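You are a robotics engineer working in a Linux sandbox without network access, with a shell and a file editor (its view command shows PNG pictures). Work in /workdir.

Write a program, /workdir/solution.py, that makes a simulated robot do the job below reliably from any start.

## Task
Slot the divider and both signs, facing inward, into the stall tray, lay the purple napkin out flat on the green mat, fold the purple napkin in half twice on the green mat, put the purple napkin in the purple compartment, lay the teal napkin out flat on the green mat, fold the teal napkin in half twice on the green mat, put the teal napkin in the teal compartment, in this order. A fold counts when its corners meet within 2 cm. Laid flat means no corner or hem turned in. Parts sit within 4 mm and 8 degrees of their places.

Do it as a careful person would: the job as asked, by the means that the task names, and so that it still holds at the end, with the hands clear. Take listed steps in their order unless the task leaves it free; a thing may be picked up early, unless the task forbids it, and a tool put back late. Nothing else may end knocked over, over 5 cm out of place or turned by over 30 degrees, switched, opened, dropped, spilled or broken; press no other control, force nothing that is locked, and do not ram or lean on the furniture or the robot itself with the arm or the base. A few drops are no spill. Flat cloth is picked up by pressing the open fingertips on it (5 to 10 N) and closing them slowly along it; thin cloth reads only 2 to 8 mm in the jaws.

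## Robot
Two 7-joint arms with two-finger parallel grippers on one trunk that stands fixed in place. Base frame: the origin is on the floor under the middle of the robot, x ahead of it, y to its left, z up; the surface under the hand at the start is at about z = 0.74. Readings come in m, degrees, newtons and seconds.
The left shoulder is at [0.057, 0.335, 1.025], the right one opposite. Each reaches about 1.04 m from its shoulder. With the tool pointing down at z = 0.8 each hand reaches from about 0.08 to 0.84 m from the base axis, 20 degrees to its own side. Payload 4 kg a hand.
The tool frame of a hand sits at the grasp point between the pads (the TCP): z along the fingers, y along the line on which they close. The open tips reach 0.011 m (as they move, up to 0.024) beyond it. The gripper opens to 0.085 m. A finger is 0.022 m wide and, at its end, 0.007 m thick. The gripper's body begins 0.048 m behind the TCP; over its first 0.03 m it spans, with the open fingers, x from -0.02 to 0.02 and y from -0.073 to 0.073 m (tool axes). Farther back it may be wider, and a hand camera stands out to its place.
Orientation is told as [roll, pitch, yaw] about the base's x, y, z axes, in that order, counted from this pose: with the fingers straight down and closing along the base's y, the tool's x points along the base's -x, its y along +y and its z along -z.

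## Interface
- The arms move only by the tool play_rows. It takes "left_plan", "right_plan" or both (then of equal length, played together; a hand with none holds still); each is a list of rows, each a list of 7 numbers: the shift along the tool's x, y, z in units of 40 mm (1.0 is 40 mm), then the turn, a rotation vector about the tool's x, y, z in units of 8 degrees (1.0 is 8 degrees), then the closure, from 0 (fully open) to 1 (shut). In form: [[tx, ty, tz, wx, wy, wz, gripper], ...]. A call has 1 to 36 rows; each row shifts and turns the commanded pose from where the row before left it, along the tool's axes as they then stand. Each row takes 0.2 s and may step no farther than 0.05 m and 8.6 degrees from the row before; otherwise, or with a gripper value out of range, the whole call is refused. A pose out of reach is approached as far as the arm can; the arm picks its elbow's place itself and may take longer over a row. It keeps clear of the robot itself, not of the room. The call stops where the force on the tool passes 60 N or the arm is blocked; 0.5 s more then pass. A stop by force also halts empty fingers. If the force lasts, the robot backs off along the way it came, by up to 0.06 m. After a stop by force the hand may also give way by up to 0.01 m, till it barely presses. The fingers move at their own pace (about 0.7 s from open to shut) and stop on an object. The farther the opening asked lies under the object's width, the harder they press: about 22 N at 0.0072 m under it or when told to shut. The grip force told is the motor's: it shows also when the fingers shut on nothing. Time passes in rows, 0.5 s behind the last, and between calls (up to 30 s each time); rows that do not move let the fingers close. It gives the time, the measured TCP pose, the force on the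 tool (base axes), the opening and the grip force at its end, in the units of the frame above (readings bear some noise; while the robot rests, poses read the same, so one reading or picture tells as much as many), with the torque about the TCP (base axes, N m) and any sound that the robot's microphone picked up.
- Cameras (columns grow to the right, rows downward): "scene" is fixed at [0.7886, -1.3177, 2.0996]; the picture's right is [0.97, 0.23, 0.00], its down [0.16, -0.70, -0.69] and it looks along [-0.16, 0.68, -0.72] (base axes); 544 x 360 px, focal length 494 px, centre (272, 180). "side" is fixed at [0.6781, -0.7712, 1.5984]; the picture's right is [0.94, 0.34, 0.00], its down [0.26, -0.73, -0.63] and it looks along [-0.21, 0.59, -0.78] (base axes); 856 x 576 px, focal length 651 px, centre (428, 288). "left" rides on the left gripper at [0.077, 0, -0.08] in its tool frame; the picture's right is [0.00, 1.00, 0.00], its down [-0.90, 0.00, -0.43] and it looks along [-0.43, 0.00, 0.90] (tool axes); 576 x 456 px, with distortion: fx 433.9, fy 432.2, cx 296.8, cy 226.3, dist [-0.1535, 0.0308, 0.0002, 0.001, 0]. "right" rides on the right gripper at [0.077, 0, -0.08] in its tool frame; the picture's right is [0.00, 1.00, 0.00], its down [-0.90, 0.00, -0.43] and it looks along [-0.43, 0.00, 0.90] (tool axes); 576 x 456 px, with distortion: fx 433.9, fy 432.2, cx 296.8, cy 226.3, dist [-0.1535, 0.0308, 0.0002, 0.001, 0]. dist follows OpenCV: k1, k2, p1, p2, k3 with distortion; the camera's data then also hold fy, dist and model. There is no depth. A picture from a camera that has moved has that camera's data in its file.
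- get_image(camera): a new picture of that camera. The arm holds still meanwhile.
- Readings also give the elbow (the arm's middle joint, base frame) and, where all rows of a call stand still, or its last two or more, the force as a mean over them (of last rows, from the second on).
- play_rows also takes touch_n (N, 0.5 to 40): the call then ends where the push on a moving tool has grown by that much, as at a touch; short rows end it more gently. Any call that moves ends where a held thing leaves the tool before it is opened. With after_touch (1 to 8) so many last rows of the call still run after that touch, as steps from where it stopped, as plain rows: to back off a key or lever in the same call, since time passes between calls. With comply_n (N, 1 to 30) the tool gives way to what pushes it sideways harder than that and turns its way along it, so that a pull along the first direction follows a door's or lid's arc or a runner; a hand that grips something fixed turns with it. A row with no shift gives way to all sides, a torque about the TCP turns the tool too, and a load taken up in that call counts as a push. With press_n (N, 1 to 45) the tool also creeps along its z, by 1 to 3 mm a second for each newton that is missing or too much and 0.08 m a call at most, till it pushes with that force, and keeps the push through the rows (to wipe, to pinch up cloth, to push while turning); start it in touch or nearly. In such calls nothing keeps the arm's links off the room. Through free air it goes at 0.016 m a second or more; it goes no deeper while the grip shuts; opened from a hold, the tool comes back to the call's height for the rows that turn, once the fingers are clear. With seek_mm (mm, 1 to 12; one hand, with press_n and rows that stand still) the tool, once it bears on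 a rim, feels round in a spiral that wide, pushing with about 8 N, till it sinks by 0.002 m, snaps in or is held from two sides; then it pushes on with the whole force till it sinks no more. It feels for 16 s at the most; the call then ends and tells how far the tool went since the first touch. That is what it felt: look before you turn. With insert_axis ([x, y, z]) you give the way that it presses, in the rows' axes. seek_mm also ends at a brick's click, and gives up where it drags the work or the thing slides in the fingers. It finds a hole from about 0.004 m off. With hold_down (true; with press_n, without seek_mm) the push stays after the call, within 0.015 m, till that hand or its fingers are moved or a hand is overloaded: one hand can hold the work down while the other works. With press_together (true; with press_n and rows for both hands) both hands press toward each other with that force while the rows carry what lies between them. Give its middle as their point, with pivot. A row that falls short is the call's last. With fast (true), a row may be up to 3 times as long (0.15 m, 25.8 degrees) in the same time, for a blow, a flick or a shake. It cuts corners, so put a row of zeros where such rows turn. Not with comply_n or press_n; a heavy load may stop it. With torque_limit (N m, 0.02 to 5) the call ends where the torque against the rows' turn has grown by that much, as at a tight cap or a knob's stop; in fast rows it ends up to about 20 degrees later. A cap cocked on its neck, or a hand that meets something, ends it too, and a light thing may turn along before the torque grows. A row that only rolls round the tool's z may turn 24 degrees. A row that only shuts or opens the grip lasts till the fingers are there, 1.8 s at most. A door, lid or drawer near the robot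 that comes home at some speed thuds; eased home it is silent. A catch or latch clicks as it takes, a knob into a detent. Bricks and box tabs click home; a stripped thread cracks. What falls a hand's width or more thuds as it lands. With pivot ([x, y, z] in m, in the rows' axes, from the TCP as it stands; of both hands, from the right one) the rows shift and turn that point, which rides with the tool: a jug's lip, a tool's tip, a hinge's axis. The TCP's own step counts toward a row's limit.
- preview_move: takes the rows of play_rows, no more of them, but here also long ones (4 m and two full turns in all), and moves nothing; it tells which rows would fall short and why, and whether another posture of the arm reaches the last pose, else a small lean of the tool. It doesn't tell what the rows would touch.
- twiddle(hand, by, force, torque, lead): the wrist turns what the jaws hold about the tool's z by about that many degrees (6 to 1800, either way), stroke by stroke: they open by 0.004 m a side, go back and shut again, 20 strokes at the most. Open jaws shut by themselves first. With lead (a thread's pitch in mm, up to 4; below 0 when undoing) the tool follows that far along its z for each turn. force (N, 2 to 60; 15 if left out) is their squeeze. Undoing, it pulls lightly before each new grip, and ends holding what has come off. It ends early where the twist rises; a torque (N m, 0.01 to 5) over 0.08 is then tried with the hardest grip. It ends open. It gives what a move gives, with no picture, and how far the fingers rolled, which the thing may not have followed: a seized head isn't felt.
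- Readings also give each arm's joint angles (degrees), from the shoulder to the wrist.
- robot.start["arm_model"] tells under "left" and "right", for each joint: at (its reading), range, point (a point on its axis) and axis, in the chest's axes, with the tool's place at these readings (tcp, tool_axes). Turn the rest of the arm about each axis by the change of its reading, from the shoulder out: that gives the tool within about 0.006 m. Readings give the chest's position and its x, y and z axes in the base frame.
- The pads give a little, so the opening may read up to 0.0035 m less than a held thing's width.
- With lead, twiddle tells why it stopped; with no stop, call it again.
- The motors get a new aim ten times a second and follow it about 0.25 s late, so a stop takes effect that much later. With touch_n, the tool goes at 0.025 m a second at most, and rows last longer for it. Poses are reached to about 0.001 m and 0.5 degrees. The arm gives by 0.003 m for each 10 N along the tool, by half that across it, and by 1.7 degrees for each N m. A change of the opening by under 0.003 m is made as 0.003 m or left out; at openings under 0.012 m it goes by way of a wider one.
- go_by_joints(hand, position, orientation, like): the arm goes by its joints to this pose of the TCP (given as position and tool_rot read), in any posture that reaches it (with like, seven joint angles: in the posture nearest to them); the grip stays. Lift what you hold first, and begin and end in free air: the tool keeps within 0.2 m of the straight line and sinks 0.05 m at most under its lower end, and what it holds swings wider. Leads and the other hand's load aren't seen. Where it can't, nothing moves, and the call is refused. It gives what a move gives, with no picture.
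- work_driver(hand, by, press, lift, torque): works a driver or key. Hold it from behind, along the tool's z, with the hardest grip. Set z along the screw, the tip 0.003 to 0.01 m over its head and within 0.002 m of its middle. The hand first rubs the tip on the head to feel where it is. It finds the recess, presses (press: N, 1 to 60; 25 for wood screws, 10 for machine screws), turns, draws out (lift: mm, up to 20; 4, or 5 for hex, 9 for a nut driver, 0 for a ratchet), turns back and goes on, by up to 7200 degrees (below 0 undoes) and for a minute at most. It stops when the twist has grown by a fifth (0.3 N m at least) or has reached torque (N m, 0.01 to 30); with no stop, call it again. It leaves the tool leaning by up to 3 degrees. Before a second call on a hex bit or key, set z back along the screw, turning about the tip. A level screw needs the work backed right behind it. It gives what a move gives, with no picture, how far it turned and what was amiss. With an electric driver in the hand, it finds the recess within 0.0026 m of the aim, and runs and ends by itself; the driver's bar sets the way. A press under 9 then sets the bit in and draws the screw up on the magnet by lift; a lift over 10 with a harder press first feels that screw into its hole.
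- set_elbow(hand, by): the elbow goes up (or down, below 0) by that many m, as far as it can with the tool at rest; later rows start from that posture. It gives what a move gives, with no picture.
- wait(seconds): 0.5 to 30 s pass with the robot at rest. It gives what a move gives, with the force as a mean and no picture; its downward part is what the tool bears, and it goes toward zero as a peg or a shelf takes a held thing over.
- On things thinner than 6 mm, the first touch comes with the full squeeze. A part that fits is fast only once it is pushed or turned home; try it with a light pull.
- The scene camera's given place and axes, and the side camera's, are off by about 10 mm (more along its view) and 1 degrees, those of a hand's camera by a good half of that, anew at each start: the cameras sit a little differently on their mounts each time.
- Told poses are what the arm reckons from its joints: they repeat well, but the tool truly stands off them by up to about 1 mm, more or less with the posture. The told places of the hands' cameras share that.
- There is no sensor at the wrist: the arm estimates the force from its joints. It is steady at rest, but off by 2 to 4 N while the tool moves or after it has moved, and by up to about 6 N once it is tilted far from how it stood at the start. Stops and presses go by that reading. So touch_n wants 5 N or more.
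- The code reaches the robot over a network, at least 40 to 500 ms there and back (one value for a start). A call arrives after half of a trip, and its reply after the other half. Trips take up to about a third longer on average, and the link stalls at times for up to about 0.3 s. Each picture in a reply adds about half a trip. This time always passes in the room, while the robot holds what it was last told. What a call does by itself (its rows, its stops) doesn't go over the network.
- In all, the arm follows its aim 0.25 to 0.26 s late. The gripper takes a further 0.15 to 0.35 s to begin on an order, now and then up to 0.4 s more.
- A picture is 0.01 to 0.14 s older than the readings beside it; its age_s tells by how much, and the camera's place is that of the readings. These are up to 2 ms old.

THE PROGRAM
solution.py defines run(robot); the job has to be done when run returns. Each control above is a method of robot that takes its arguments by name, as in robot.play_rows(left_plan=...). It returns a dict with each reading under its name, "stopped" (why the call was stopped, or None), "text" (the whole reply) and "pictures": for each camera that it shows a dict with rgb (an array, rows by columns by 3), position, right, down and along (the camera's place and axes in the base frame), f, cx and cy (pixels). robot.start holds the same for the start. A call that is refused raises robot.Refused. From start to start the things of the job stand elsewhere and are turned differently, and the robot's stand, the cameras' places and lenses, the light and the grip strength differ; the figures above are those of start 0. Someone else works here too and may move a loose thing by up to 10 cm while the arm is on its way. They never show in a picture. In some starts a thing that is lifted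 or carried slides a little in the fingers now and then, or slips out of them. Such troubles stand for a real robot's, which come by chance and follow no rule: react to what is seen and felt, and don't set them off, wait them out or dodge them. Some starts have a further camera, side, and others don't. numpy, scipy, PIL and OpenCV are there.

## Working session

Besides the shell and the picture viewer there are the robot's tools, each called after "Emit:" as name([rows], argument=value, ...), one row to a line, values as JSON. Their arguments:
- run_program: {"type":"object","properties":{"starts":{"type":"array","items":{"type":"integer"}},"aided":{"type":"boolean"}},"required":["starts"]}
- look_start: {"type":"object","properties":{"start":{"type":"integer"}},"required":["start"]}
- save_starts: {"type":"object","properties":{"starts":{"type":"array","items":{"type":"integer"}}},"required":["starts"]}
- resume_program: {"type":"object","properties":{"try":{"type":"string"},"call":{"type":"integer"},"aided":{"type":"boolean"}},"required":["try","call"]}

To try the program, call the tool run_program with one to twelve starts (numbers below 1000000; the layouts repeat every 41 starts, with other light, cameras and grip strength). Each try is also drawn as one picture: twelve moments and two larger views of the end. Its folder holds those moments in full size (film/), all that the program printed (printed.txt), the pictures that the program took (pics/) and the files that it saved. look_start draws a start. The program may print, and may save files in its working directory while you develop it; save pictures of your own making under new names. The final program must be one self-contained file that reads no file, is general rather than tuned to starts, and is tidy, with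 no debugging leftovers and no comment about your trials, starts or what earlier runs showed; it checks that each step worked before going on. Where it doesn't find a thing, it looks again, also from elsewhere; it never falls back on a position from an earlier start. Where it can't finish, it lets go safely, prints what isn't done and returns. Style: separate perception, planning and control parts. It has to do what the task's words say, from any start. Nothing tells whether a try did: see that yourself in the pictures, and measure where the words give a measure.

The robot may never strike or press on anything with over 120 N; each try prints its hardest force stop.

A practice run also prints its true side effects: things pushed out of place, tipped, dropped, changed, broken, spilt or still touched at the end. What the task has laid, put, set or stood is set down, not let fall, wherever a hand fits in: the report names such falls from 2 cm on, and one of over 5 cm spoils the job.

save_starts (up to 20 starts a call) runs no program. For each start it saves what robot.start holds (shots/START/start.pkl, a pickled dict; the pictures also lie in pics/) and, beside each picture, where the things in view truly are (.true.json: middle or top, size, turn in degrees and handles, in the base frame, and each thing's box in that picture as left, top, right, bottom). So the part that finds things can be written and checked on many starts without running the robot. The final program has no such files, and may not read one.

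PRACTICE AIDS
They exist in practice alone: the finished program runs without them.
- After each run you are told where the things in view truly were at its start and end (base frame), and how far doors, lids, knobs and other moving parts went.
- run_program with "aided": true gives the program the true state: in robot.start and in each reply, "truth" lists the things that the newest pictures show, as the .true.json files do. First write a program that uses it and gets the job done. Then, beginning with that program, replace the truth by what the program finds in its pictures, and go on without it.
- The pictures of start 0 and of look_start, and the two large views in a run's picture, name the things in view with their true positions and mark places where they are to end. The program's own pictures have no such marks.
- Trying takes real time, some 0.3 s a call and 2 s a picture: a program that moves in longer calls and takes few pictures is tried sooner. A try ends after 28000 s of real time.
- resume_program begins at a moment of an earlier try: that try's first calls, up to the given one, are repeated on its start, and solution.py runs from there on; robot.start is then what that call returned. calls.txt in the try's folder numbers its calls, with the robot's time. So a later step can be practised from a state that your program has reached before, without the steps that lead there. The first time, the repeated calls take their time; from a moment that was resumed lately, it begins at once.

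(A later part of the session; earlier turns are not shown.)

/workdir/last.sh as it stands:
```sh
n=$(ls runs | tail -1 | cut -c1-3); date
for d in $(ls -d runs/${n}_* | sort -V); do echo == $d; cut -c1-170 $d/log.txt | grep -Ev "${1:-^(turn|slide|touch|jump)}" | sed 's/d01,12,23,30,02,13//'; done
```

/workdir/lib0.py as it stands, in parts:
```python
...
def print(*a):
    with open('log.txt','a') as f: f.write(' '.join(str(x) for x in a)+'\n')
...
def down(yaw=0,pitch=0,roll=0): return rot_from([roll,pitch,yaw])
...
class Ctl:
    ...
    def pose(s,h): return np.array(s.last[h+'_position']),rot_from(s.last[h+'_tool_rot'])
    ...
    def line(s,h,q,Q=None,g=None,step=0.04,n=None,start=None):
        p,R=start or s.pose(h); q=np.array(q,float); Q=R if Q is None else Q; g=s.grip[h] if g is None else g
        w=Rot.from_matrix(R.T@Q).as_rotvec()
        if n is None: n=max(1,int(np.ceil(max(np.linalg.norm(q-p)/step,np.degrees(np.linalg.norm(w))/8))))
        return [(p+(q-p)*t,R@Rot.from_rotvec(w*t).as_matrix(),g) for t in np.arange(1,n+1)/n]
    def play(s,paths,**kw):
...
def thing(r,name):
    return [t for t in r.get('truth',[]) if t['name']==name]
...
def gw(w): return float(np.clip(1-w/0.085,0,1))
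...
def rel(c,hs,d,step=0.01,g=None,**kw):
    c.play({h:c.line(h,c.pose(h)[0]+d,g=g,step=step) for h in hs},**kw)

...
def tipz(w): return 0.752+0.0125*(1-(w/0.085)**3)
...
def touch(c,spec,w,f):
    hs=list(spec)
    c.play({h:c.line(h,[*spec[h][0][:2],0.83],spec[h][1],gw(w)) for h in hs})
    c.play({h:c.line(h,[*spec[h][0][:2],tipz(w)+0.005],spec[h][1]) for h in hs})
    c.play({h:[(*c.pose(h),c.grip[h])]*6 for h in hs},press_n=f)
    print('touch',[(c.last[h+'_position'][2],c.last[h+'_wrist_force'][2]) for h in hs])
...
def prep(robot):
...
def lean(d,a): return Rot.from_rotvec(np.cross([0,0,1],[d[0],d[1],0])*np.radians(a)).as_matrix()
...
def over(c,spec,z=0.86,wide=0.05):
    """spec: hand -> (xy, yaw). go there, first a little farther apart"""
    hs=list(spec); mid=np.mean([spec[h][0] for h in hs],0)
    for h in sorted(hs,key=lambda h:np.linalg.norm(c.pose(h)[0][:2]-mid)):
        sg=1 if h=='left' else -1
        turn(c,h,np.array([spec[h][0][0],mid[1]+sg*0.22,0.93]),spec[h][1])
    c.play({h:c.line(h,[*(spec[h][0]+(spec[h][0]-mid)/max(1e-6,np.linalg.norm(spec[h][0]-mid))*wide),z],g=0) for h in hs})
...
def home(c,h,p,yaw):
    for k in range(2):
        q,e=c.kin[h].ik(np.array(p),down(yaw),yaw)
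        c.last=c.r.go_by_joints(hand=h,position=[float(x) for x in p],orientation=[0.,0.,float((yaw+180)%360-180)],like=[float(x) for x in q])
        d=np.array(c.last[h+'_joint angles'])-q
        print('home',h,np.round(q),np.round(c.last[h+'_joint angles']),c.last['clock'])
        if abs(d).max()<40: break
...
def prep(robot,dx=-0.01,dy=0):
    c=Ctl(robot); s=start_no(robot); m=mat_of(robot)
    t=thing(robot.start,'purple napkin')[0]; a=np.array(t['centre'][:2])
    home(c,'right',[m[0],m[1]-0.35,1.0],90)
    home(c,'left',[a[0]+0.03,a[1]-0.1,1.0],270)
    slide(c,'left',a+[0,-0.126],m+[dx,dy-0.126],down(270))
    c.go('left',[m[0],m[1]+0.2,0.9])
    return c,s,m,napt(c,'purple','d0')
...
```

View /workdir/v/a.jpg

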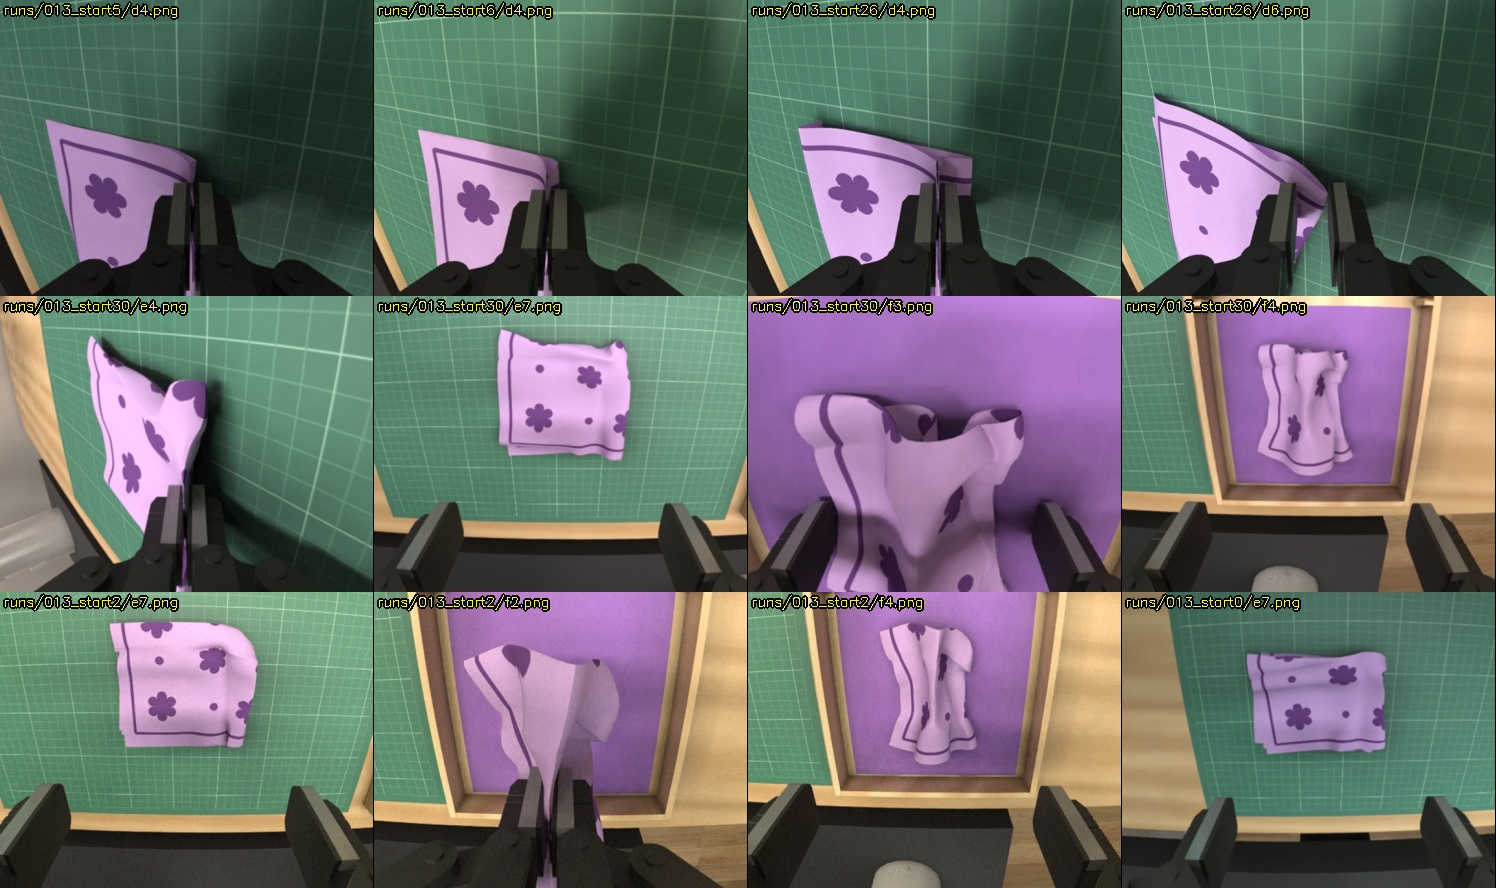

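```bash
cd /workdir
cat > ex11.py <<'E'
@safe
def run(robot):
    c,s,m,t=prep(robot); n='purple'
    f,trials={0:(6,[(30,0),(36,0),(42,0),(48,0),(54,0),(60,0),(36,0),(30,0)]),2:(6,[(30,9),(36,9),(42,9),(48,9),(54,9),(60,9),(36,9),(30,9)]),
      7:(2.5,[(30,0),(42,0),(54,0),(30,9),(42,9),(54,9),(36,0),(48,0)]),16:(10,[(42,0),(42,4),(42,8),(42,12),(42,16),(42,20),(42,24),(42,28)])}[s]
    e=np.array([0,1.]); ctr=np.array(t['centre'][:2]); spec={'left':(ctr+e*0.118,270),'right':(ctr-e*0.118,90)}
    over(c,spec,wide=0); H=list(spec)
    def st():
        t=thing(c.last,'purple napkin')[0]; k=np.array(t['own_corners'])
        return '%.1f,%.1f:t%d(%d,%d,%d,%d)'%(c.last['left_grip_width']*1000,c.last['right_grip_width']*1000,round(t['top_z']*1000-740),*np.round((k[:,0]-k0[:,0])*1000))
    def cl(ws):
        for k in range(3):
            c.play({h:[(*c.pose(h),c.grip[h] if k==0 else gw(ws[0]))]*2+[(*c.pose(h),gw(w)) for w in ws] for h in H},press_n=f)
            if not c.last['stopped']: break
    for w,off in trials:
        w/=1000; k0=np.array(thing(c.last,'purple napkin')[0]['own_corners']); ctr=k0.mean(0)[:2]+[off/1000,0]
        touch(c,{'left':(ctr+e*0.118,down(270)),'right':(ctr-e*0.118,down(90))},w,f); o=[]
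        cl([w-0.004,w-0.008,w-0.008]); o.append(st())
        cl(list(np.arange(w-0.012,0.0125,-0.004))+[0.013,0.013]); o.append(st())
        cl([0,0]); o.append(st())
        cl(list(np.arange(0.013,w,0.005))+[w,w]); o.append(st())
        rel(c,H,[0,0,0.03],step=0.02); o.append(st())
        print('T',int(w*1000),off,'W',int((k0[2,0]-k0[1,0])*1000),' | '.join(o))
E
cat lib0.py ex11.py > solution.py
```

```text
(no output)
```

Emit:
run_program(starts=[0,2,7,16], aided=true)

```text
start 0: the program ran to its end; ended at 192 s after 75 calls; force stops 0; side effects: none; picture: runs/014_start0/film.png
truly, at the start (base frame, m): plywood divider middle [0.717, -0.116, 0.767], turned -87.0 degrees; stall sign middle [0.671, -0.07, 0.776], turned -87.0 degrees; stall sign middle [0.675, -0.166, 0.776], turned -87.0 degrees; purple napkin middle [0.42, 0.29, 0.74], its own corners [[0.28, 0.43, 0.74], [0.28, 0.15, 0.74], [0.56, 0.15, 0.74], [0.56, 0.43, 0.74]], 100% lying open; green mat top [0.45, -0.035, 0.74], turned -90.0 degrees; purple compartment top [0.38, -0.37, 0.745], turned -90.0 degrees; teal napkin middle [0.72, 0.29, 0.74], its own corners [[0.58, 0.43, 0.74], [0.58, 0.15, 0.74], [0.86, 0.15, 0.74], [0.86, 0.43, 0.74]], 100% lying open; teal compartment top [0.571, -0.37, 0.745], turned -90.0 degrees; stall tray middle [0.485, -0.37, 0.757], turned -90.0 degrees
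truly, at the end (base frame, m): plywood divider middle [0.717, -0.116, 0.767], turned -87.0 degrees; stall sign middle [0.671, -0.07, 0.776], turned -87.0 degrees; stall sign middle [0.675, -0.166, 0.776], turned -87.0 degrees; purple napkin middle [0.445, -0.033, 0.743], its own corners [[0.337, 0.107, 0.74], [0.342, -0.172, 0.74], [0.548, -0.176, 0.74], [0.554, 0.104, 0.74]], 80% lying open; green mat top [0.45, -0.035, 0.74], turned -90.0 degrees; purple compartment top [0.38, -0.37, 0.745], turned -90.0 degrees; teal napkin middle [0.72, 0.29, 0.74], its own corners [[0.58, 0.43, 0.74], [0.58, 0.15, 0.74], [0.86, 0.15, 0.74], [0.86, 0.43, 0.74]], 100% lying open; teal compartment top [0.571, -0.37, 0.745], turned -90.0 degrees; stall tray middle [0.485, -0.37, 0.757], turned -90.0 degrees; sign block middle [0.695, -0.117, 0.75], turned -87.0 degrees

start 2: the program ran to its end; ended at 217 s after 75 calls; force stops 0; side effects: none; picture: runs/014_start2/film.png
truly, at the start (base frame, m): plywood divider middle [0.657, -0.111, 0.767], turned -81.0 degrees; stall sign middle [0.606, -0.07, 0.776], turned -81.0 degrees; stall sign middle [0.62, -0.165, 0.776], turned -81.0 degrees; purple napkin middle [0.37, 0.29, 0.74], its own corners [[0.23, 0.43, 0.74], [0.23, 0.15, 0.74], [0.51, 0.15, 0.74], [0.51, 0.43, 0.74]], 100% lying open; green mat top [0.4, -0.035, 0.74], turned -90.0 degrees; purple compartment top [0.331, -0.37, 0.745], turned -90.0 degrees; teal napkin middle [0.67, 0.29, 0.74], its own corners [[0.53, 0.43, 0.74], [0.53, 0.15, 0.74], [0.81, 0.15, 0.74], [0.81, 0.43, 0.74]], 100% lying open; teal compartment top [0.522, -0.37, 0.745], turned -90.0 degrees; stall tray middle [0.435, -0.37, 0.757], turned -90.0 degrees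; sign block middle [0.635, -0.115, 0.75], turned -81.0 degrees
truly, at the end (base frame, m): plywood divider middle [0.657, -0.111, 0.767], turned -81.0 degrees; stall sign middle [0.606, -0.07, 0.776], turned -81.0 degrees; stall sign middle [0.62, -0.165, 0.776], turned -81.0 degrees; purple napkin middle [0.392, -0.03, 0.743], its own corners [[0.309, 0.104, 0.741], [0.326, -0.169, 0.74], [0.442, -0.171, 0.74], [0.48, 0.099, 0.74]], 55% lying open; green mat top [0.4, -0.035, 0.74], turned -90.0 degrees; purple compartment top [0.331, -0.37, 0.745], turned -90.0 degrees; teal napkin middle [0.67, 0.29, 0.74], its own corners [[0.53, 0.43, 0.74], [0.53, 0.15, 0.74], [0.81, 0.15, 0.74], [0.81, 0.43, 0.74]], 100% lying open; teal compartment top [0.522, -0.37, 0.745], turned -90.0 degrees; stall tray middle [0.435, -0.37, 0.757], turned -90.0 degrees; sign block middle [0.635, -0.115, 0.75], turned -81.0 degrees

start 7: the program ran to its end; ended at 362 s after 75 calls; force stops 0; side effects: none; picture: runs/014_start7/film.png
truly, at the start (base frame, m): plywood divider middle [0.657, -0.096, 0.767], turned -82.0 degrees; stall sign middle [0.607, -0.054, 0.776], turned -82.0 degrees; stall sign middle [0.62, -0.149, 0.776], turned -82.0 degrees; purple napkin middle [0.37, 0.29, 0.74], its own corners [[0.23, 0.43, 0.74], [0.23, 0.15, 0.74], [0.51, 0.15, 0.74], [0.51, 0.43, 0.74]], 100% lying open; green mat top [0.4, -0.035, 0.74], turned -90.0 degrees; purple compartment top [0.33, -0.37, 0.745], turned -90.0 degrees; teal napkin middle [0.67, 0.29, 0.74], its own corners [[0.53, 0.43, 0.74], [0.53, 0.15, 0.74], [0.81, 0.15, 0.74], [0.81, 0.43, 0.74]], 100% lying open; teal compartment top [0.521, -0.37, 0.745], turned -90.0 degrees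; sign block middle [0.635, -0.099, 0.75], turned -82.0 degrees; stall tray middle [0.435, -0.37, 0.757], turned -90.0 degrees
truly, at the end (base frame, m): plywood divider middle [0.657, -0.096, 0.767], turned -82.0 degrees; stall sign middle [0.607, -0.054, 0.776], turned -82.0 degrees; stall sign middle [0.62, -0.149, 0.776], turned -82.0 degrees; purple napkin middle [0.374, -0.026, 0.742], its own corners [[0.307, 0.117, 0.743], [0.311, -0.159, 0.74], [0.443, -0.167, 0.74], [0.436, 0.106, 0.74]], 50% lying open; green mat top [0.4, -0.035, 0.74], turned -90.0 degrees; purple compartment top [0.33, -0.37, 0.745], turned -90.0 degrees; teal napkin middle [0.67, 0.29, 0.74], its own corners [[0.53, 0.43, 0.74], [0.53, 0.15, 0.74], [0.81, 0.15, 0.74], [0.81, 0.43, 0.74]], 100% lying open; teal compartment top [0.521, -0.37, 0.745], turned -90.0 degrees; stall tray middle [0.435, -0.37, 0.757], turned -90.0 degrees; sign block middle [0.635, -0.099, 0.75], turned -82.0 degrees

start 16: the program ran to its end; ended at 207 s after 75 calls; force stops 0; side effects: none; picture: runs/014_start16/film.png
truly, at the start (base frame, m): plywood divider middle [0.712, -0.095, 0.767], turned -90.0 degrees; stall sign middle [0.668, -0.047, 0.776], turned -90.0 degrees; stall sign middle [0.668, -0.143, 0.776], turned -90.0 degrees; purple napkin middle [0.42, 0.29, 0.74], its own corners [[0.28, 0.43, 0.74], [0.28, 0.15, 0.74], [0.56, 0.15, 0.74], [0.56, 0.43, 0.74]], 100% lying open; green mat top [0.45, -0.035, 0.74], turned -90.0 degrees; purple compartment top [0.38, -0.37, 0.745], turned -90.0 degrees; teal napkin middle [0.72, 0.29, 0.74], its own corners [[0.58, 0.43, 0.74], [0.58, 0.15, 0.74], [0.86, 0.15, 0.74], [0.86, 0.43, 0.74]], 100% lying open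; teal compartment top [0.571, -0.37, 0.745], turned -90.0 degrees; sign block middle [0.69, -0.095, 0.75], turned -90.0 degrees; stall tray middle [0.485, -0.37, 0.757], turned -90.0 degrees
truly, at the end (base frame, m): plywood divider middle [0.712, -0.095, 0.767], turned -90.0 degrees; stall sign middle [0.668, -0.047, 0.776], turned -90.0 degrees; stall sign middle [0.668, -0.143, 0.776], turned -90.0 degrees; purple napkin middle [0.453, -0.044, 0.743], its own corners [[0.358, 0.1, 0.74], [0.354, -0.18, 0.74], [0.524, -0.19, 0.74], [0.534, 0.084, 0.74]], 66% lying open; green mat top [0.45, -0.035, 0.74], turned -90.0 degrees; purple compartment top [0.38, -0.37, 0.745], turned -90.0 degrees; teal napkin middle [0.72, 0.29, 0.74], its own corners [[0.58, 0.43, 0.74], [0.58, 0.15, 0.74], [0.86, 0.15, 0.74], [0.86, 0.43, 0.74]], 100% lying open; teal compartment top [0.571, -0.37, 0.745], turned -90.0 degrees; stall tray middle [0.485, -0.37, 0.757], turned -90.0 degrees; sign block middle [0.69, -0.095, 0.75], turned -90.0 degrees
```

```bash
cd /workdir && sed -i 's/cut -c1-170/cut -c1-220/' last.sh && ./last.sh '^(turn|slide|touch|jump|NAP|L |home)' | cut -c1-200
```

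```text
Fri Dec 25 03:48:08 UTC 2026
== runs/014_start0
T 30 0 W 279 21.1,21.1:t10(5,5,-4,-4) | 12.9,13.3:t14(8,10,-7,-9) | 2.0,2.4:t14(15,17,-13,-16) | 30.9,30.9:t10(3,7,-3,-4) | 30.9,30.9:t8(4,8,-2,-5)
T 36 0 W 269 27.2,27.9:t11(5,5,-3,-4) | 12.2,12.2:t17(13,13,-11,-11) | 1.7,1.7:t21(18,17,-19,-18) | 36.4,36.4:t10(7,10,-3,-6) | 36.4,36.4:t11(8,11,-3,-6)
T 42 0 W 255 34.0,33.3:t13(5,6,-4,-4) | 11.2,13.3:t25(16,15,-14,-16) | 2.0,1.7:t26(21,22,-20,-21) | 42.8,42.2:t12(5,5,-2,0) | 42.5,42.2:t13(5,6,-3,-1)
T 48 0 W 246 40.1,40.1:t20(5,4,-3,-4) | 11.9,13.3:t27(19,17,-17,-18) | 1.7,1.7:t25(25,23,-24,-23) | 48.3,49.3:t13(3,2,-6,-1) | 47.9,48.3:t16(4,3,-7,-3)
T 54 0 W 236 45.9,45.6:t21(5,6,-4,-4) | 13.6,13.3:t32(21,22,-21,-20) | 2.0,2.0:t33(27,28,-29,-27) | 53.0,53.0:t17(4,5,-8,-2) | 53.0,52.7:t19(5,5,-8,-3)
T 60 0 W 224 51.7,52.0:t22(6,4,-5,-3) | 12.9,12.2:t34(24,23,-25,-23) | 2.0,2.0:t34(31,30,-31,-29) | 58.8,58.8:t17(3,7,-7,-3) | 61.2,58.5:t20(5,7,-8,-3)
T 36 0 W 209 27.5,26.9:t24(4,5,-4,-4) | 12.2,11.9:t27(12,12,-12,-12) | 1.7,1.7:t27(17,17,-17,-16) | 36.4,36.4:t19(3,3,-1,-4) | 36.4,36.4:t21(3,2,-1,-4)
T 30 0 W 206 21.1,21.1:t25(5,4,-4,-4) | 12.9,12.9:t26(8,8,-8,-8) | 2.0,1.7:t26(14,14,-13,-12) | 28.6,29.2:t22(3,0,0,-1) | 28.6,29.2:t22(3,0,0,-1)
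== runs/014_start2
T 30 9 W 280 21.5,21.5:t0(6,5,-5,-4) | 12.9,13.7:t0(11,9,-9,-8) | 0.0,0.0:t0(19,19,-16,-16) | 30.4,30.4:t0(13,16,-13,-19) | 30.4,30.8:t0(13,18,-13,-21)
T 36 9 W 249 26.9,27.3:t8(5,6,-4,-4) | 12.1,12.1:t15(13,13,-12,-11) | 0.0,1.6:t16(21,18,-27,-17) | 36.3,36.3:t12(7,14,-11,-10) | 36.3,36.3:t13(5,18,-13,-9)
T 42 9 W 218 33.1,33.5:t15(4,4,-4,-4) | 13.3,13.7:t20(14,14,-14,-14) | 2.0,2.0:t20(20,20,-23,-19) | 42.1,42.1:t14(3,6,-9,0) | 41.7,41.7:t14(2,7,-9,-2)
T 48 9 W 202 40.2,39.4:t16(5,5,-5,-4) | 12.5,12.9:t20(19,17,-18,-18) | 1.6,1.6:t21(24,23,-23,-23) | 48.8,48.8:t12(5,3,-9,-1) | 48.8,48.4:t13(6,3,-9,-3)
T 54 9 W 190 45.6,45.2:t17(5,5,-6,-4) | 12.5,13.3:t21(22,20,-21,-20) | 2.0,1.6:t22(29,26,-48,-26) | 53.0,53.0:t19(3,14,-36,-6) | 52.6,53.0:t19(5,14,-36,-8)
T 60 9 W 140 51.1,51.5:t20(5,3,-3,-5) | 12.5,12.5:t25(24,22,-22,-24) | 1.6,1.6:t24(43,28,-27,-30) | 59.7,60.1:t19(17,13,-6,-2) | 59.7,59.7:t18(18,14,-7,-5)
T 36 9 W 119 27.3,27.3:t20(5,5,-4,-3) | 12.1,12.1:t22(12,12,-12,-11) | 1.6,2.0:t22(17,18,-16,-16) | 35.9,36.3:t19(7,0,1,0) | 35.9,36.3:t19(7,0,0,-2)
T 30 9 W 119 21.8,21.1:t21(2,6,-5,-3) | 13.3,13.3:t22(7,9,-9,-7) | 1.6,1.6:t22(11,15,-15,-13) | 30.4,27.3:t20(5,2,-1,2) | 30.0,30.0:t20(4,2,-1,1)
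== runs/014_start7
T 30 0 W 280 22.1,21.6:t0(5,0,0,-5) | 13.2,13.7:t0(9,1,-2,-11) | 0.0,0.0:t0(19,9,-9,-21) | 30.5,30.7:t0(6,1,-19,-24) | 30.5,30.7:t0(6,-1,-21,-25)
T 42 0 W 260 34.1,34.1:t3(4,3,-4,-4) | 13.7,13.7:t13(15,14,-14,-14) | 0.0,0.0:t14(22,24,-26,-22) | 42.0,42.0:t21(13,8,-23,-14) | 41.5,42.0:t20(14,9,-23,-14)
T 54 0 W 227 45.1,46.1:t15(5,4,-5,-5) | 13.7,13.7:t18(23,23,-21,-20) | 0.0,0.0:t18(32,30,-31,-28) | 53.5,53.3:t16(11,18,-16,-12) | 53.5,53.3:t16(11,19,-15,-13)
T 30 9 W 193 22.1,21.6:t16(4,3,-2,-4) | 13.2,13.7:t16(9,6,-6,-8) | 0.0,0.0:t16(16,15,-14,-18) | 28.3,31.2:t16(5,6,1,-8) | 31.2,30.7:t16(6,6,1,-8)
T 42 9 W 189 33.6,34.1:t16(4,2,-3,-4) | 13.2,13.7:t18(13,12,-9,-16) | 0.0,1.2:t17(21,18,-17,-24) | 42.0,42.5:t16(3,6,-4,-4) | 42.0,42.5:t16(4,6,-4,-4)
T 54 9 W 179 45.6,46.3:t17(5,1,-2,-4) | 13.7,13.9:t18(21,18,-18,-20) | 0.0,0.0:t17(29,25,-26,-33) | 53.3,53.3:t17(6,7,-9,-16) | 53.3,52.8:t17(7,9,-10,-16)
T 36 0 W 160 27.1,28.1:t18(5,0,2,-5) | 12.7,12.0:t18(12,9,-5,-11) | 0.0,0.0:t16(20,17,-11,-19) | 36.5,36.7:t19(2,7,-6,-3) | 36.5,36.5:t19(3,7,-6,-3)
T 48 0 W 147 39.6,40.8:t19(5,0,-1,-5) | 12.7,12.5:t15(20,15,-15,-19) | 0.0,1.7:t16(30,21,-20,-27) | 48.0,48.7:t17(5,6,-7,-9) | 48.0,48.7:t17(7,7,-8,-10)
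== runs/014_start16
[69] l [0.4411, 0.0837, 0.7883] [0.3, 0.1, -90.2] F [0.4, -0.5, -2.1] w 0.0401 err 0.0054 
[69] r [0.441, -0.1519, 0.7887] [-0.2, 0.2, 90.1] F [0.4, -2.2, 1.3] w 0.0415 err 0.0045 
T 42 0 W 279 34.1,34.1:t0(5,6,-4,-4) | 12.0,13.7:t5(16,17,-14,-16) | 0.7,0.0:t9(23,30,-21,-29) | 43.7,42.5:t11(19,29,-12,-19) | 40.1,41.5:t9(24,31,-14,-19)
[87] l [0.4496, 0.0834, 0.7884] [-0.1, -0.3, -89.8] F [-0.3, 0.9, -1.6] w 0.042 err 0.0058 
[87] r [0.4498, -0.1523, 0.7885] [0.2, 0.0, 89.9] F [-0.5, -2.2, -1.5] w 0.042 err 0.0049 
T 42 4 W 234 34.1,34.1:t13(6,5,-3,-8) | 13.2,12.7:t17(16,16,-14,-18) | 1.7,1.7:t17(23,20,-21,-23) | 42.7,42.5:t10(5,6,-3,-11) | 42.0,42.0:t30(7,8,-5,-11)
[109] l [0.4532, 0.0816, 0.7879] [0.5, 0.1, -90.0] F [0.5, -0.2, -1.0] w 0.0425 err 0.0063 
T 42 8 W 222 34.1,34.3:t15(3,6,-8,-4) | 10.3,12.7:t16(15,17,-18,-16) | 1.9,1.7:t16(20,23,-26,-20) | 43.2,42.7:t14(5,3,-8,-4) | 42.5,42.5:t12(6,3,-10,-4)
[129] l [0.4561, 0.0789, 0.7894] [-0.2, 0.2, -90.2] F [-0.7, 1.3, -2.2] w 0.042 err 0.0051 
[129] r [0.4564, -0.1558, 0.7892] [0.2, -0.1, 90.1] F [-0.2, -0.7, -0.5] w 0.0425 err 0.0041 
T 42 12 W 209 33.6,34.1:t15(6,4,-4,-2) | 11.3,13.2:t17(18,14,-15,-14) | 1.9,1.7:t19(22,20,-20,-18) | 42.0,42.7:t14(2,2,0,0) | 42.0,42.5:t14(3,2,-1,-2)
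[146] l [0.4604, 0.0794, 0.789] [-0.1, -0.1, -89.7] F [0.7, 1.1, -0.3] w 0.042 err 0.0054 
[146] r [0.4601, -0.1565, 0.7882] [0.0, 0.1, 90.0] F [-0.3, 0.9, -0.3] w 0.0425 err 0.0052 
T 42 16 W 206 34.1,34.1:t17(6,6,-3,-3) | 13.7,13.2:t17(16,16,-14,-14) | 1.7,1.7:t19(22,21,-19,-21) | 42.7,42.7:t12(6,3,-2,0) | 42.0,42.5:t31(6,5,-11,-1)
[172] l [0.4642, 0.0762, 0.7889] [-0.1, 0.2, -89.9] F [1.0, 0.6, 1.0] w 0.0425 err 0.0054 
T 42 20 W 190 33.6,33.6:t17(7,7,-9,-3) | 13.2,13.2:t18(17,18,-19,-13) | 1.9,1.9:t20(21,22,-25,-19) | 42.7,42.0:t15(5,2,-6,1) | 42.5,42.0:t15(4,2,-7,-2)
[187] l [0.4674, 0.0723, 0.7886] [0.2, -0.4, -90.2] F [-0.6, 0.0, -1.5] w 0.0425 err 0.0058 
[187] r [0.467, -0.1636, 0.7889] [-0.2, 0.0, 89.9] F [0.8, 0.3, 0.7] w 0.0415 err 0.0045 
T 42 24 W 181 34.3,34.3:t18(5,4,-4,-4) | 13.9,13.2:t19(16,15,-14,-13) | 1.9,1.9:t20(22,21,-20,-19) | 42.7,42.0:t16(2,5,0,1) | 42.5,41.5:t16(3,2,-2,-3)
[207] l [0.4723, 0.0715, 0.7887] [0.0, 0.1, -89.7] F [0.6, 0.5, -1.4] w 0.0415 err 0.0055 
T 42 28 W 177 34.3,33.6:t17(5,5,-3,-3) | 11.3,13.7:t19(17,14,-14,-14) | 2.4,1.9:t19(21,19,-24,-18) | 42.5,42.0:t16(4,2,-4,-1) | 41.5,42.0:t17(5,1,-6,-4)
```

```bash
cd /workdir
cat > ex12.py <<'E'
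@safe
def run(robot):
    c,s,m,t=prep(robot); n='purple'
    # (w, off, f, mode)
    trials={0:[(30,0,6,''),(30,0,8,''),(30,3,6,''),(26,0,6,''),(34,0,6,''),(30,0,5,''),(30,-3,6,''),(49,0,6,'')],
      2:[(30,0,6,''),(49,0,6,''),(34,0,6,''),(30,0,8,''),(26,0,6,''),(30,3,6,''),(42,0,6,''),(30,0,10,'')],
      7:[(30,0,6,'tw'),(30,0,6,'tw'),(30,0,6,'sh'),(30,0,6,'sh'),(30,0,6,'tw'),(30,0,6,'sh'),(30,0,6,'out'),(30,0,6,'out')],
      16:[(30,0,6,'sh'),(30,0,6,'out'),(30,0,6,'in'),(30,0,6,'in'),(30,0,6,'tw'),(30,0,6,'edge'),(30,0,6,'edge'),(30,0,6,'')],
      6:[(30,0,6,'in'),(30,0,6,'edge'),(30,0,6,'one'),(30,0,6,'one'),(30,0,6,'ln'),(30,0,6,'ln'),(30,0,6,'in'),(30,0,6,'')],
      5:[(30,0,6,'ln'),(30,0,6,'one'),(85,0,6,'part'),(85,0,6,'part'),(60,0,6,'part'),(60,0,6,'part'),(85,0,6,'part'),(30,0,6,'')]}[s]
    e=np.array([0,1.]); ctr=np.array(t['centre'][:2]); spec={'left':(ctr+e*0.118,270),'right':(ctr-e*0.118,90)}
    over(c,spec,wide=0); H=list(spec); SG={'left':1,'right':-1}; YW={'left':270,'right':90}
    T=lambda:thing(c.last,'purple napkin')[0]; top=lambda:round(T()['top_z']*1000-740)
    def st(): return '%.0f,%.0f:t%d'%(c.last['left_grip_width']*1000,c.last['right_grip_width']*1000,top())
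    def cl(ws,hs=H):
        for k in range(3):
            c.play({h:[(*c.pose(h),c.grip[h] if k==0 else gw(ws[0]))]*2+[(*c.pose(h),gw(w)) for w in ws] for h in hs},press_n=f)
            if not c.last['stopped']: break
    def down_at(P,w,f,R=None):
        c.play({h:c.line(h,[*P[h],tipz(w)+0.022],R[h] if R else down(YW[h]),gw(w))+[(np.array([*P[h],tipz(w)+z]),R[h] if R else down(YW[h]),gw(w)) for z in(0.022,0.022,0.008,0.003)] for h in H})
        c.play({h:[(*c.pose(h),c.grip[h])]*5 for h in H},press_n=f)
    for i,(w,off,f,mode) in enumerate(trials):
        w/=1000; k0=np.array(T()['own_corners']); ctr=k0.mean(0)[:2]+[off/1000,0]; o=['W%d,%d t%d'%((k0[2,0]-k0[1,0])*1000,(k0[3,0]-k0[0,0])*1000,top())]
        ins=0.136 if mode=='edge' else 0.118
        down_at({h:ctr+e*ins*SG[h] for h in H},w,f,{h:lean(e*SG[h],12)@down(YW[h]) for h in H} if mode=='ln' else None)
        if mode=='tw': c.play({h:[(*c.pose(h),c.grip[h])]*2+[(c.pose(h)[0],down(YW[h]+a),c.grip[h]) for a in(7,14,21,21)] for h in H},press_n=f); o.append(st())
        if mode in('in','out','sh'):
            D={'in':lambda h:[0,-SG[h]*0.006,0],'out':lambda h:[0,SG[h]*0.002,0],'sh':lambda h:[SG[h]*0.02,-SG[h]*0.003,0]}[mode]
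            c.play({h:[(*c.pose(h),c.grip[h])]*2+c.line(h,c.pose(h)[0]+D(h),n=3) for h in H},press_n=f); o.append(st())
        hs=['left'] if mode=='one' else H
        stops=[w-0.008,w-0.016,w-0.024,w-0.036] if mode=='part' else [0.021,0.013,0.009,0.005]
        cur=w
        for x in stops:
            cl(list(np.arange(cur-0.004,x+0.0029,-0.004))+[x,x,x],hs); cur=x; o.append(st())
            if top()>6 and x<0.014: break
        if top()>6 and mode!='part': cl([0,0]); o.append(st())
        cl(list(np.arange(max(0.013,cur),w,0.008))+[w,w],hs)
        rel(c,H,[0,0,0.025],step=0.02); o.append(st())
        print('T',int(w*1000),off,f,mode,' | '.join(o))
        k=np.array(T()['own_corners'])[:,:2]; sg=1 if k[:,0].mean()<m[0] else -1
        P={'left':k[3 if sg>0 else 0]+[-sg*0.024,-0.03],'right':k[2 if sg>0 else 1]+[-sg*0.024,0.03]}
        down_at(P,0.02,5); X=np.mean([p[0] for p in P.values()])+sg*0.045
        c.play({h:[(*c.pose(h),c.grip[h])]*3+c.line(h,[X,m[1]+SG[h]*0.11,c.pose(h)[0][2]],step=0.01) for h in H},press_n=5)
        rel(c,H,[0,0,0.025],step=0.02)
E
cat lib0.py ex12.py > solution.py
```

```text
(no output)
```

Emit:
run_program(starts=[0,2,7,16,6,5], aided=true)

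```text
start 0: the program ran to its end; ended at 230 s after 100 calls; force stops 0; side effects: none; picture: runs/015_start0/film.png
truly, at the start (base frame, m): plywood divider middle [0.717, -0.116, 0.767], turned -87.0 degrees; stall sign middle [0.671, -0.07, 0.776], turned -87.0 degrees; stall sign middle [0.675, -0.166, 0.776], turned -87.0 degrees; purple napkin middle [0.42, 0.29, 0.74], its own corners [[0.28, 0.43, 0.74], [0.28, 0.15, 0.74], [0.56, 0.15, 0.74], [0.56, 0.43, 0.74]], 100% lying open; green mat top [0.45, -0.035, 0.74], turned -90.0 degrees; purple compartment top [0.38, -0.37, 0.745], turned -90.0 degrees; teal napkin middle [0.72, 0.29, 0.74], its own corners [[0.58, 0.43, 0.74], [0.58, 0.15, 0.74], [0.86, 0.15, 0.74], [0.86, 0.43, 0.74]], 100% lying open; teal compartment top [0.571, -0.37, 0.745], turned -90.0 degrees; stall tray middle [0.485, -0.37, 0.757], turned -90.0 degrees
truly, at the end (base frame, m): plywood divider middle [0.717, -0.116, 0.767], turned -87.0 degrees; stall sign middle [0.671, -0.07, 0.776], turned -87.0 degrees; stall sign middle [0.675, -0.166, 0.776], turned -87.0 degrees; purple napkin middle [0.442, -0.039, 0.742], its own corners [[0.341, 0.099, 0.74], [0.341, -0.173, 0.74], [0.551, -0.173, 0.74], [0.533, 0.101, 0.74]], 71% lying open; green mat top [0.45, -0.035, 0.74], turned -90.0 degrees; purple compartment top [0.38, -0.37, 0.745], turned -90.0 degrees; teal napkin middle [0.72, 0.29, 0.74], its own corners [[0.58, 0.43, 0.74], [0.58, 0.15, 0.74], [0.86, 0.15, 0.74], [0.86, 0.43, 0.74]], 100% lying open; teal compartment top [0.571, -0.37, 0.745], turned -90.0 degrees; stall tray middle [0.485, -0.37, 0.757], turned -90.0 degrees; sign block middle [0.695, -0.117, 0.75], turned -87.0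 degrees

start 2: the program ran to its end; ended at 261 s after 99 calls; force stops 0; side effects: none; picture: runs/015_start2/film.png
truly, at the start (base frame, m): plywood divider middle [0.657, -0.111, 0.767], turned -81.0 degrees; stall sign middle [0.606, -0.07, 0.776], turned -81.0 degrees; stall sign middle [0.62, -0.165, 0.776], turned -81.0 degrees; purple napkin middle [0.37, 0.29, 0.74], its own corners [[0.23, 0.43, 0.74], [0.23, 0.15, 0.74], [0.51, 0.15, 0.74], [0.51, 0.43, 0.74]], 100% lying open; green mat top [0.4, -0.035, 0.74], turned -90.0 degrees; purple compartment top [0.331, -0.37, 0.745], turned -90.0 degrees; teal napkin middle [0.67, 0.29, 0.74], its own corners [[0.53, 0.43, 0.74], [0.53, 0.15, 0.74], [0.81, 0.15, 0.74], [0.81, 0.43, 0.74]], 100% lying open; teal compartment top [0.522, -0.37, 0.745], turned -90.0 degrees; stall tray middle [0.435, -0.37, 0.757], turned -90.0 degrees; sign block middle [0.635, -0.115, 0.75], turned -81.0 degrees
truly, at the end (base frame, m): plywood divider middle [0.657, -0.111, 0.767], turned -81.0 degrees; stall sign middle [0.606, -0.07, 0.776], turned -81.0 degrees; stall sign middle [0.62, -0.165, 0.776], turned -81.0 degrees; purple napkin middle [0.39, -0.035, 0.742], its own corners [[0.274, 0.103, 0.74], [0.275, -0.175, 0.74], [0.511, -0.174, 0.74], [0.502, 0.105, 0.74]], 86% lying open; green mat top [0.4, -0.035, 0.74], turned -90.0 degrees; purple compartment top [0.331, -0.37, 0.745], turned -90.0 degrees; teal napkin middle [0.67, 0.29, 0.74], its own corners [[0.53, 0.43, 0.74], [0.53, 0.15, 0.74], [0.81, 0.15, 0.74], [0.81, 0.43, 0.74]], 100% lying open; teal compartment top [0.522, -0.37, 0.745], turned -90.0 degrees; stall tray middle [0.435, -0.37, 0.757], turned -90.0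 degrees; sign block middle [0.635, -0.115, 0.75], turned -81.0 degrees

start 7: the program ran to its end; ended at 287 s after 107 calls; force stops 0; side effects: none; picture: runs/015_start7/film.png
truly, at the start (base frame, m): plywood divider middle [0.657, -0.096, 0.767], turned -82.0 degrees; stall sign middle [0.607, -0.054, 0.776], turned -82.0 degrees; stall sign middle [0.62, -0.149, 0.776], turned -82.0 degrees; purple napkin middle [0.37, 0.29, 0.74], its own corners [[0.23, 0.43, 0.74], [0.23, 0.15, 0.74], [0.51, 0.15, 0.74], [0.51, 0.43, 0.74]], 100% lying open; green mat top [0.4, -0.035, 0.74], turned -90.0 degrees; purple compartment top [0.33, -0.37, 0.745], turned -90.0 degrees; teal napkin middle [0.67, 0.29, 0.74], its own corners [[0.53, 0.43, 0.74], [0.53, 0.15, 0.74], [0.81, 0.15, 0.74], [0.81, 0.43, 0.74]], 100% lying open; teal compartment top [0.521, -0.37, 0.745], turned -90.0 degrees; sign block middle [0.635, -0.099, 0.75], turned -82.0 degrees; stall tray middle [0.435, -0.37, 0.757], turned -90.0 degrees
truly, at the end (base frame, m): plywood divider middle [0.657, -0.096, 0.767], turned -82.0 degrees; stall sign middle [0.607, -0.054, 0.776], turned -82.0 degrees; stall sign middle [0.62, -0.149, 0.776], turned -82.0 degrees; purple napkin middle [0.394, -0.023, 0.741], its own corners [[0.329, 0.096, 0.749], [0.329, -0.159, 0.74], [0.455, -0.158, 0.74], [0.47, 0.113, 0.74]], 40% lying open; green mat top [0.4, -0.035, 0.74], turned -90.0 degrees; purple compartment top [0.33, -0.37, 0.745], turned -90.0 degrees; teal napkin middle [0.67, 0.29, 0.74], its own corners [[0.53, 0.43, 0.74], [0.53, 0.15, 0.74], [0.81, 0.15, 0.74], [0.81, 0.43, 0.74]], 100% lying open; teal compartment top [0.521, -0.37, 0.745], turned -90.0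 degrees; stall tray middle [0.435, -0.37, 0.757], turned -90.0 degrees; sign block middle [0.635, -0.099, 0.75], turned -82.0 degrees

start 16: the program ran to its end; ended at 253 s after 105 calls; force stops 0; side effects: none; picture: runs/015_start16/film.png
truly, at the start (base frame, m): plywood divider middle [0.712, -0.095, 0.767], turned -90.0 degrees; stall sign middle [0.668, -0.047, 0.776], turned -90.0 degrees; stall sign middle [0.668, -0.143, 0.776], turned -90.0 degrees; purple napkin middle [0.42, 0.29, 0.74], its own corners [[0.28, 0.43, 0.74], [0.28, 0.15, 0.74], [0.56, 0.15, 0.74], [0.56, 0.43, 0.74]], 100% lying open; green mat top [0.45, -0.035, 0.74], turned -90.0 degrees; purple compartment top [0.38, -0.37, 0.745], turned -90.0 degrees; teal napkin middle [0.72, 0.29, 0.74], its own corners [[0.58, 0.43, 0.74], [0.58, 0.15, 0.74], [0.86, 0.15, 0.74], [0.86, 0.43, 0.74]], 100% lying open; teal compartment top [0.571, -0.37, 0.745], turned -90.0 degrees; sign block middle [0.69, -0.095, 0.75], turned -90.0 degrees; stall tray middle [0.485, -0.37, 0.757], turned -90.0 degrees
truly, at the end (base frame, m): plywood divider middle [0.712, -0.095, 0.767], turned -90.0 degrees; stall sign middle [0.668, -0.047, 0.776], turned -90.0 degrees; stall sign middle [0.668, -0.143, 0.776], turned -90.0 degrees; purple napkin middle [0.461, -0.037, 0.741], its own corners [[0.375, 0.1, 0.747], [0.364, -0.177, 0.74], [0.548, -0.166, 0.74], [0.548, 0.101, 0.74]], 61% lying open; green mat top [0.45, -0.035, 0.74], turned -90.0 degrees; purple compartment top [0.38, -0.37, 0.745], turned -90.0 degrees; teal napkin middle [0.72, 0.29, 0.74], its own corners [[0.58, 0.43, 0.74], [0.58, 0.15, 0.74], [0.86, 0.15, 0.74], [0.86, 0.43, 0.74]], 100%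 lying open; teal compartment top [0.571, -0.37, 0.745], turned -90.0 degrees; sign block middle [0.69, -0.095, 0.75], turned -90.0 degrees; stall tray middle [0.485, -0.37, 0.757], turned -90.0 degrees

start 6: the program ran to its end; ended at 251 s after 101 calls; force stops 0; side effects: none; picture: runs/015_start6/film.png
truly, at the start (base frame, m): plywood divider middle [0.662, -0.104, 0.767], turned -91.0 degrees; stall sign middle [0.619, -0.055, 0.776], turned -91.0 degrees; stall sign middle [0.617, -0.151, 0.776], turned -91.0 degrees; purple napkin middle [0.37, 0.29, 0.74], its own corners [[0.23, 0.43, 0.74], [0.23, 0.15, 0.74], [0.51, 0.15, 0.74], [0.51, 0.43, 0.74]], 100% lying open; green mat top [0.4, -0.035, 0.74], turned -90.0 degrees; purple compartment top [0.331, -0.37, 0.745], turned -90.0 degrees; teal napkin middle [0.67, 0.29, 0.74], its own corners [[0.53, 0.43, 0.74], [0.53, 0.15, 0.74], [0.81, 0.15, 0.74], [0.81, 0.43, 0.74]], 100% lying open; teal compartment top [0.522, -0.37, 0.745], turned -90.0 degrees; stall tray middle [0.435, -0.37, 0.757], turned -90.0 degrees; sign block middle [0.64, -0.103, 0.75], turned -91.0 degrees
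truly, at the end (base frame, m): plywood divider middle [0.662, -0.104, 0.767], turned -91.0 degrees; stall sign middle [0.619, -0.055, 0.776], turned -91.0 degrees; stall sign middle [0.617, -0.151, 0.776], turned -91.0 degrees; purple napkin middle [0.394, -0.038, 0.743], its own corners [[0.306, 0.1, 0.745], [0.302, -0.165, 0.74], [0.478, -0.181, 0.74], [0.496, 0.086, 0.74]], 59% lying open; green mat top [0.4, -0.035, 0.74], turned -90.0 degrees; purple compartment top [0.331, -0.37, 0.745], turned -90.0 degrees; teal napkin middle [0.67, 0.29, 0.74], its own corners [[0.53, 0.43, 0.74], [0.53, 0.15, 0.74], [0.81, 0.15, 0.74], [0.81, 0.43, 0.74]], 100% lying open; teal compartment top [0.522, -0.37, 0.745], turned -90.0 degrees; stall tray middle [0.435, -0.37, 0.757], turned -90.0 degrees; sign block middle [0.64, -0.103, 0.75], turned -91.0 degrees

start 5: the program ran to its end; ended at 244 s after 104 calls; force stops 0; side effects: none; picture: runs/015_start5/film.png
truly, at the start (base frame, m): plywood divider middle [0.711, -0.045, 0.767], turned -85.0 degrees; stall sign middle [0.663, -0.002, 0.776], turned -85.0 degrees; stall sign middle [0.671, -0.097, 0.776], turned -85.0 degrees; purple napkin middle [0.42, 0.34, 0.74], its own corners [[0.28, 0.48, 0.74], [0.28, 0.2, 0.74], [0.56, 0.2, 0.74], [0.56, 0.48, 0.74]], 100% lying open; green mat top [0.45, 0.015, 0.74], turned -90.0 degrees; purple compartment top [0.38, -0.32, 0.745], turned -90.0 degrees; teal napkin middle [0.72, 0.34, 0.74], its own corners [[0.58, 0.48, 0.74], [0.58, 0.2, 0.74], [0.86, 0.2, 0.74], [0.86, 0.48, 0.74]], 100% lying open; teal compartment top [0.571, -0.32, 0.745], turned -90.0 degrees; sign block middle [0.689, -0.047, 0.75], turned -85.0 degrees;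 stall tray middle [0.485, -0.32, 0.757], turned -90.0 degrees
truly, at the end (base frame, m): plywood divider middle [0.711, -0.045, 0.767], turned -85.0 degrees; stall sign middle [0.663, -0.002, 0.776], turned -85.0 degrees; stall sign middle [0.671, -0.097, 0.776], turned -85.0 degrees; purple napkin middle [0.428, 0.011, 0.742], its own corners [[0.321, 0.149, 0.74], [0.323, -0.118, 0.74], [0.526, -0.13, 0.744], [0.546, 0.135, 0.74]], 70% lying open; green mat top [0.45, 0.015, 0.74], turned -90.0 degrees; purple compartment top [0.38, -0.32, 0.745], turned -90.0 degrees; teal napkin middle [0.72, 0.34, 0.74], its own corners [[0.58, 0.48, 0.74], [0.58, 0.2, 0.74], [0.86, 0.2, 0.74], [0.86, 0.48, 0.74]], 100% lying open; teal compartment top [0.571, -0.32, 0.745], turned -90.0 degrees; stall tray middle [0.485, -0.32, 0.757], turned -90.0 degrees; sign block middle [0.689, -0.047, 0.75], turned -85.0 degrees
```

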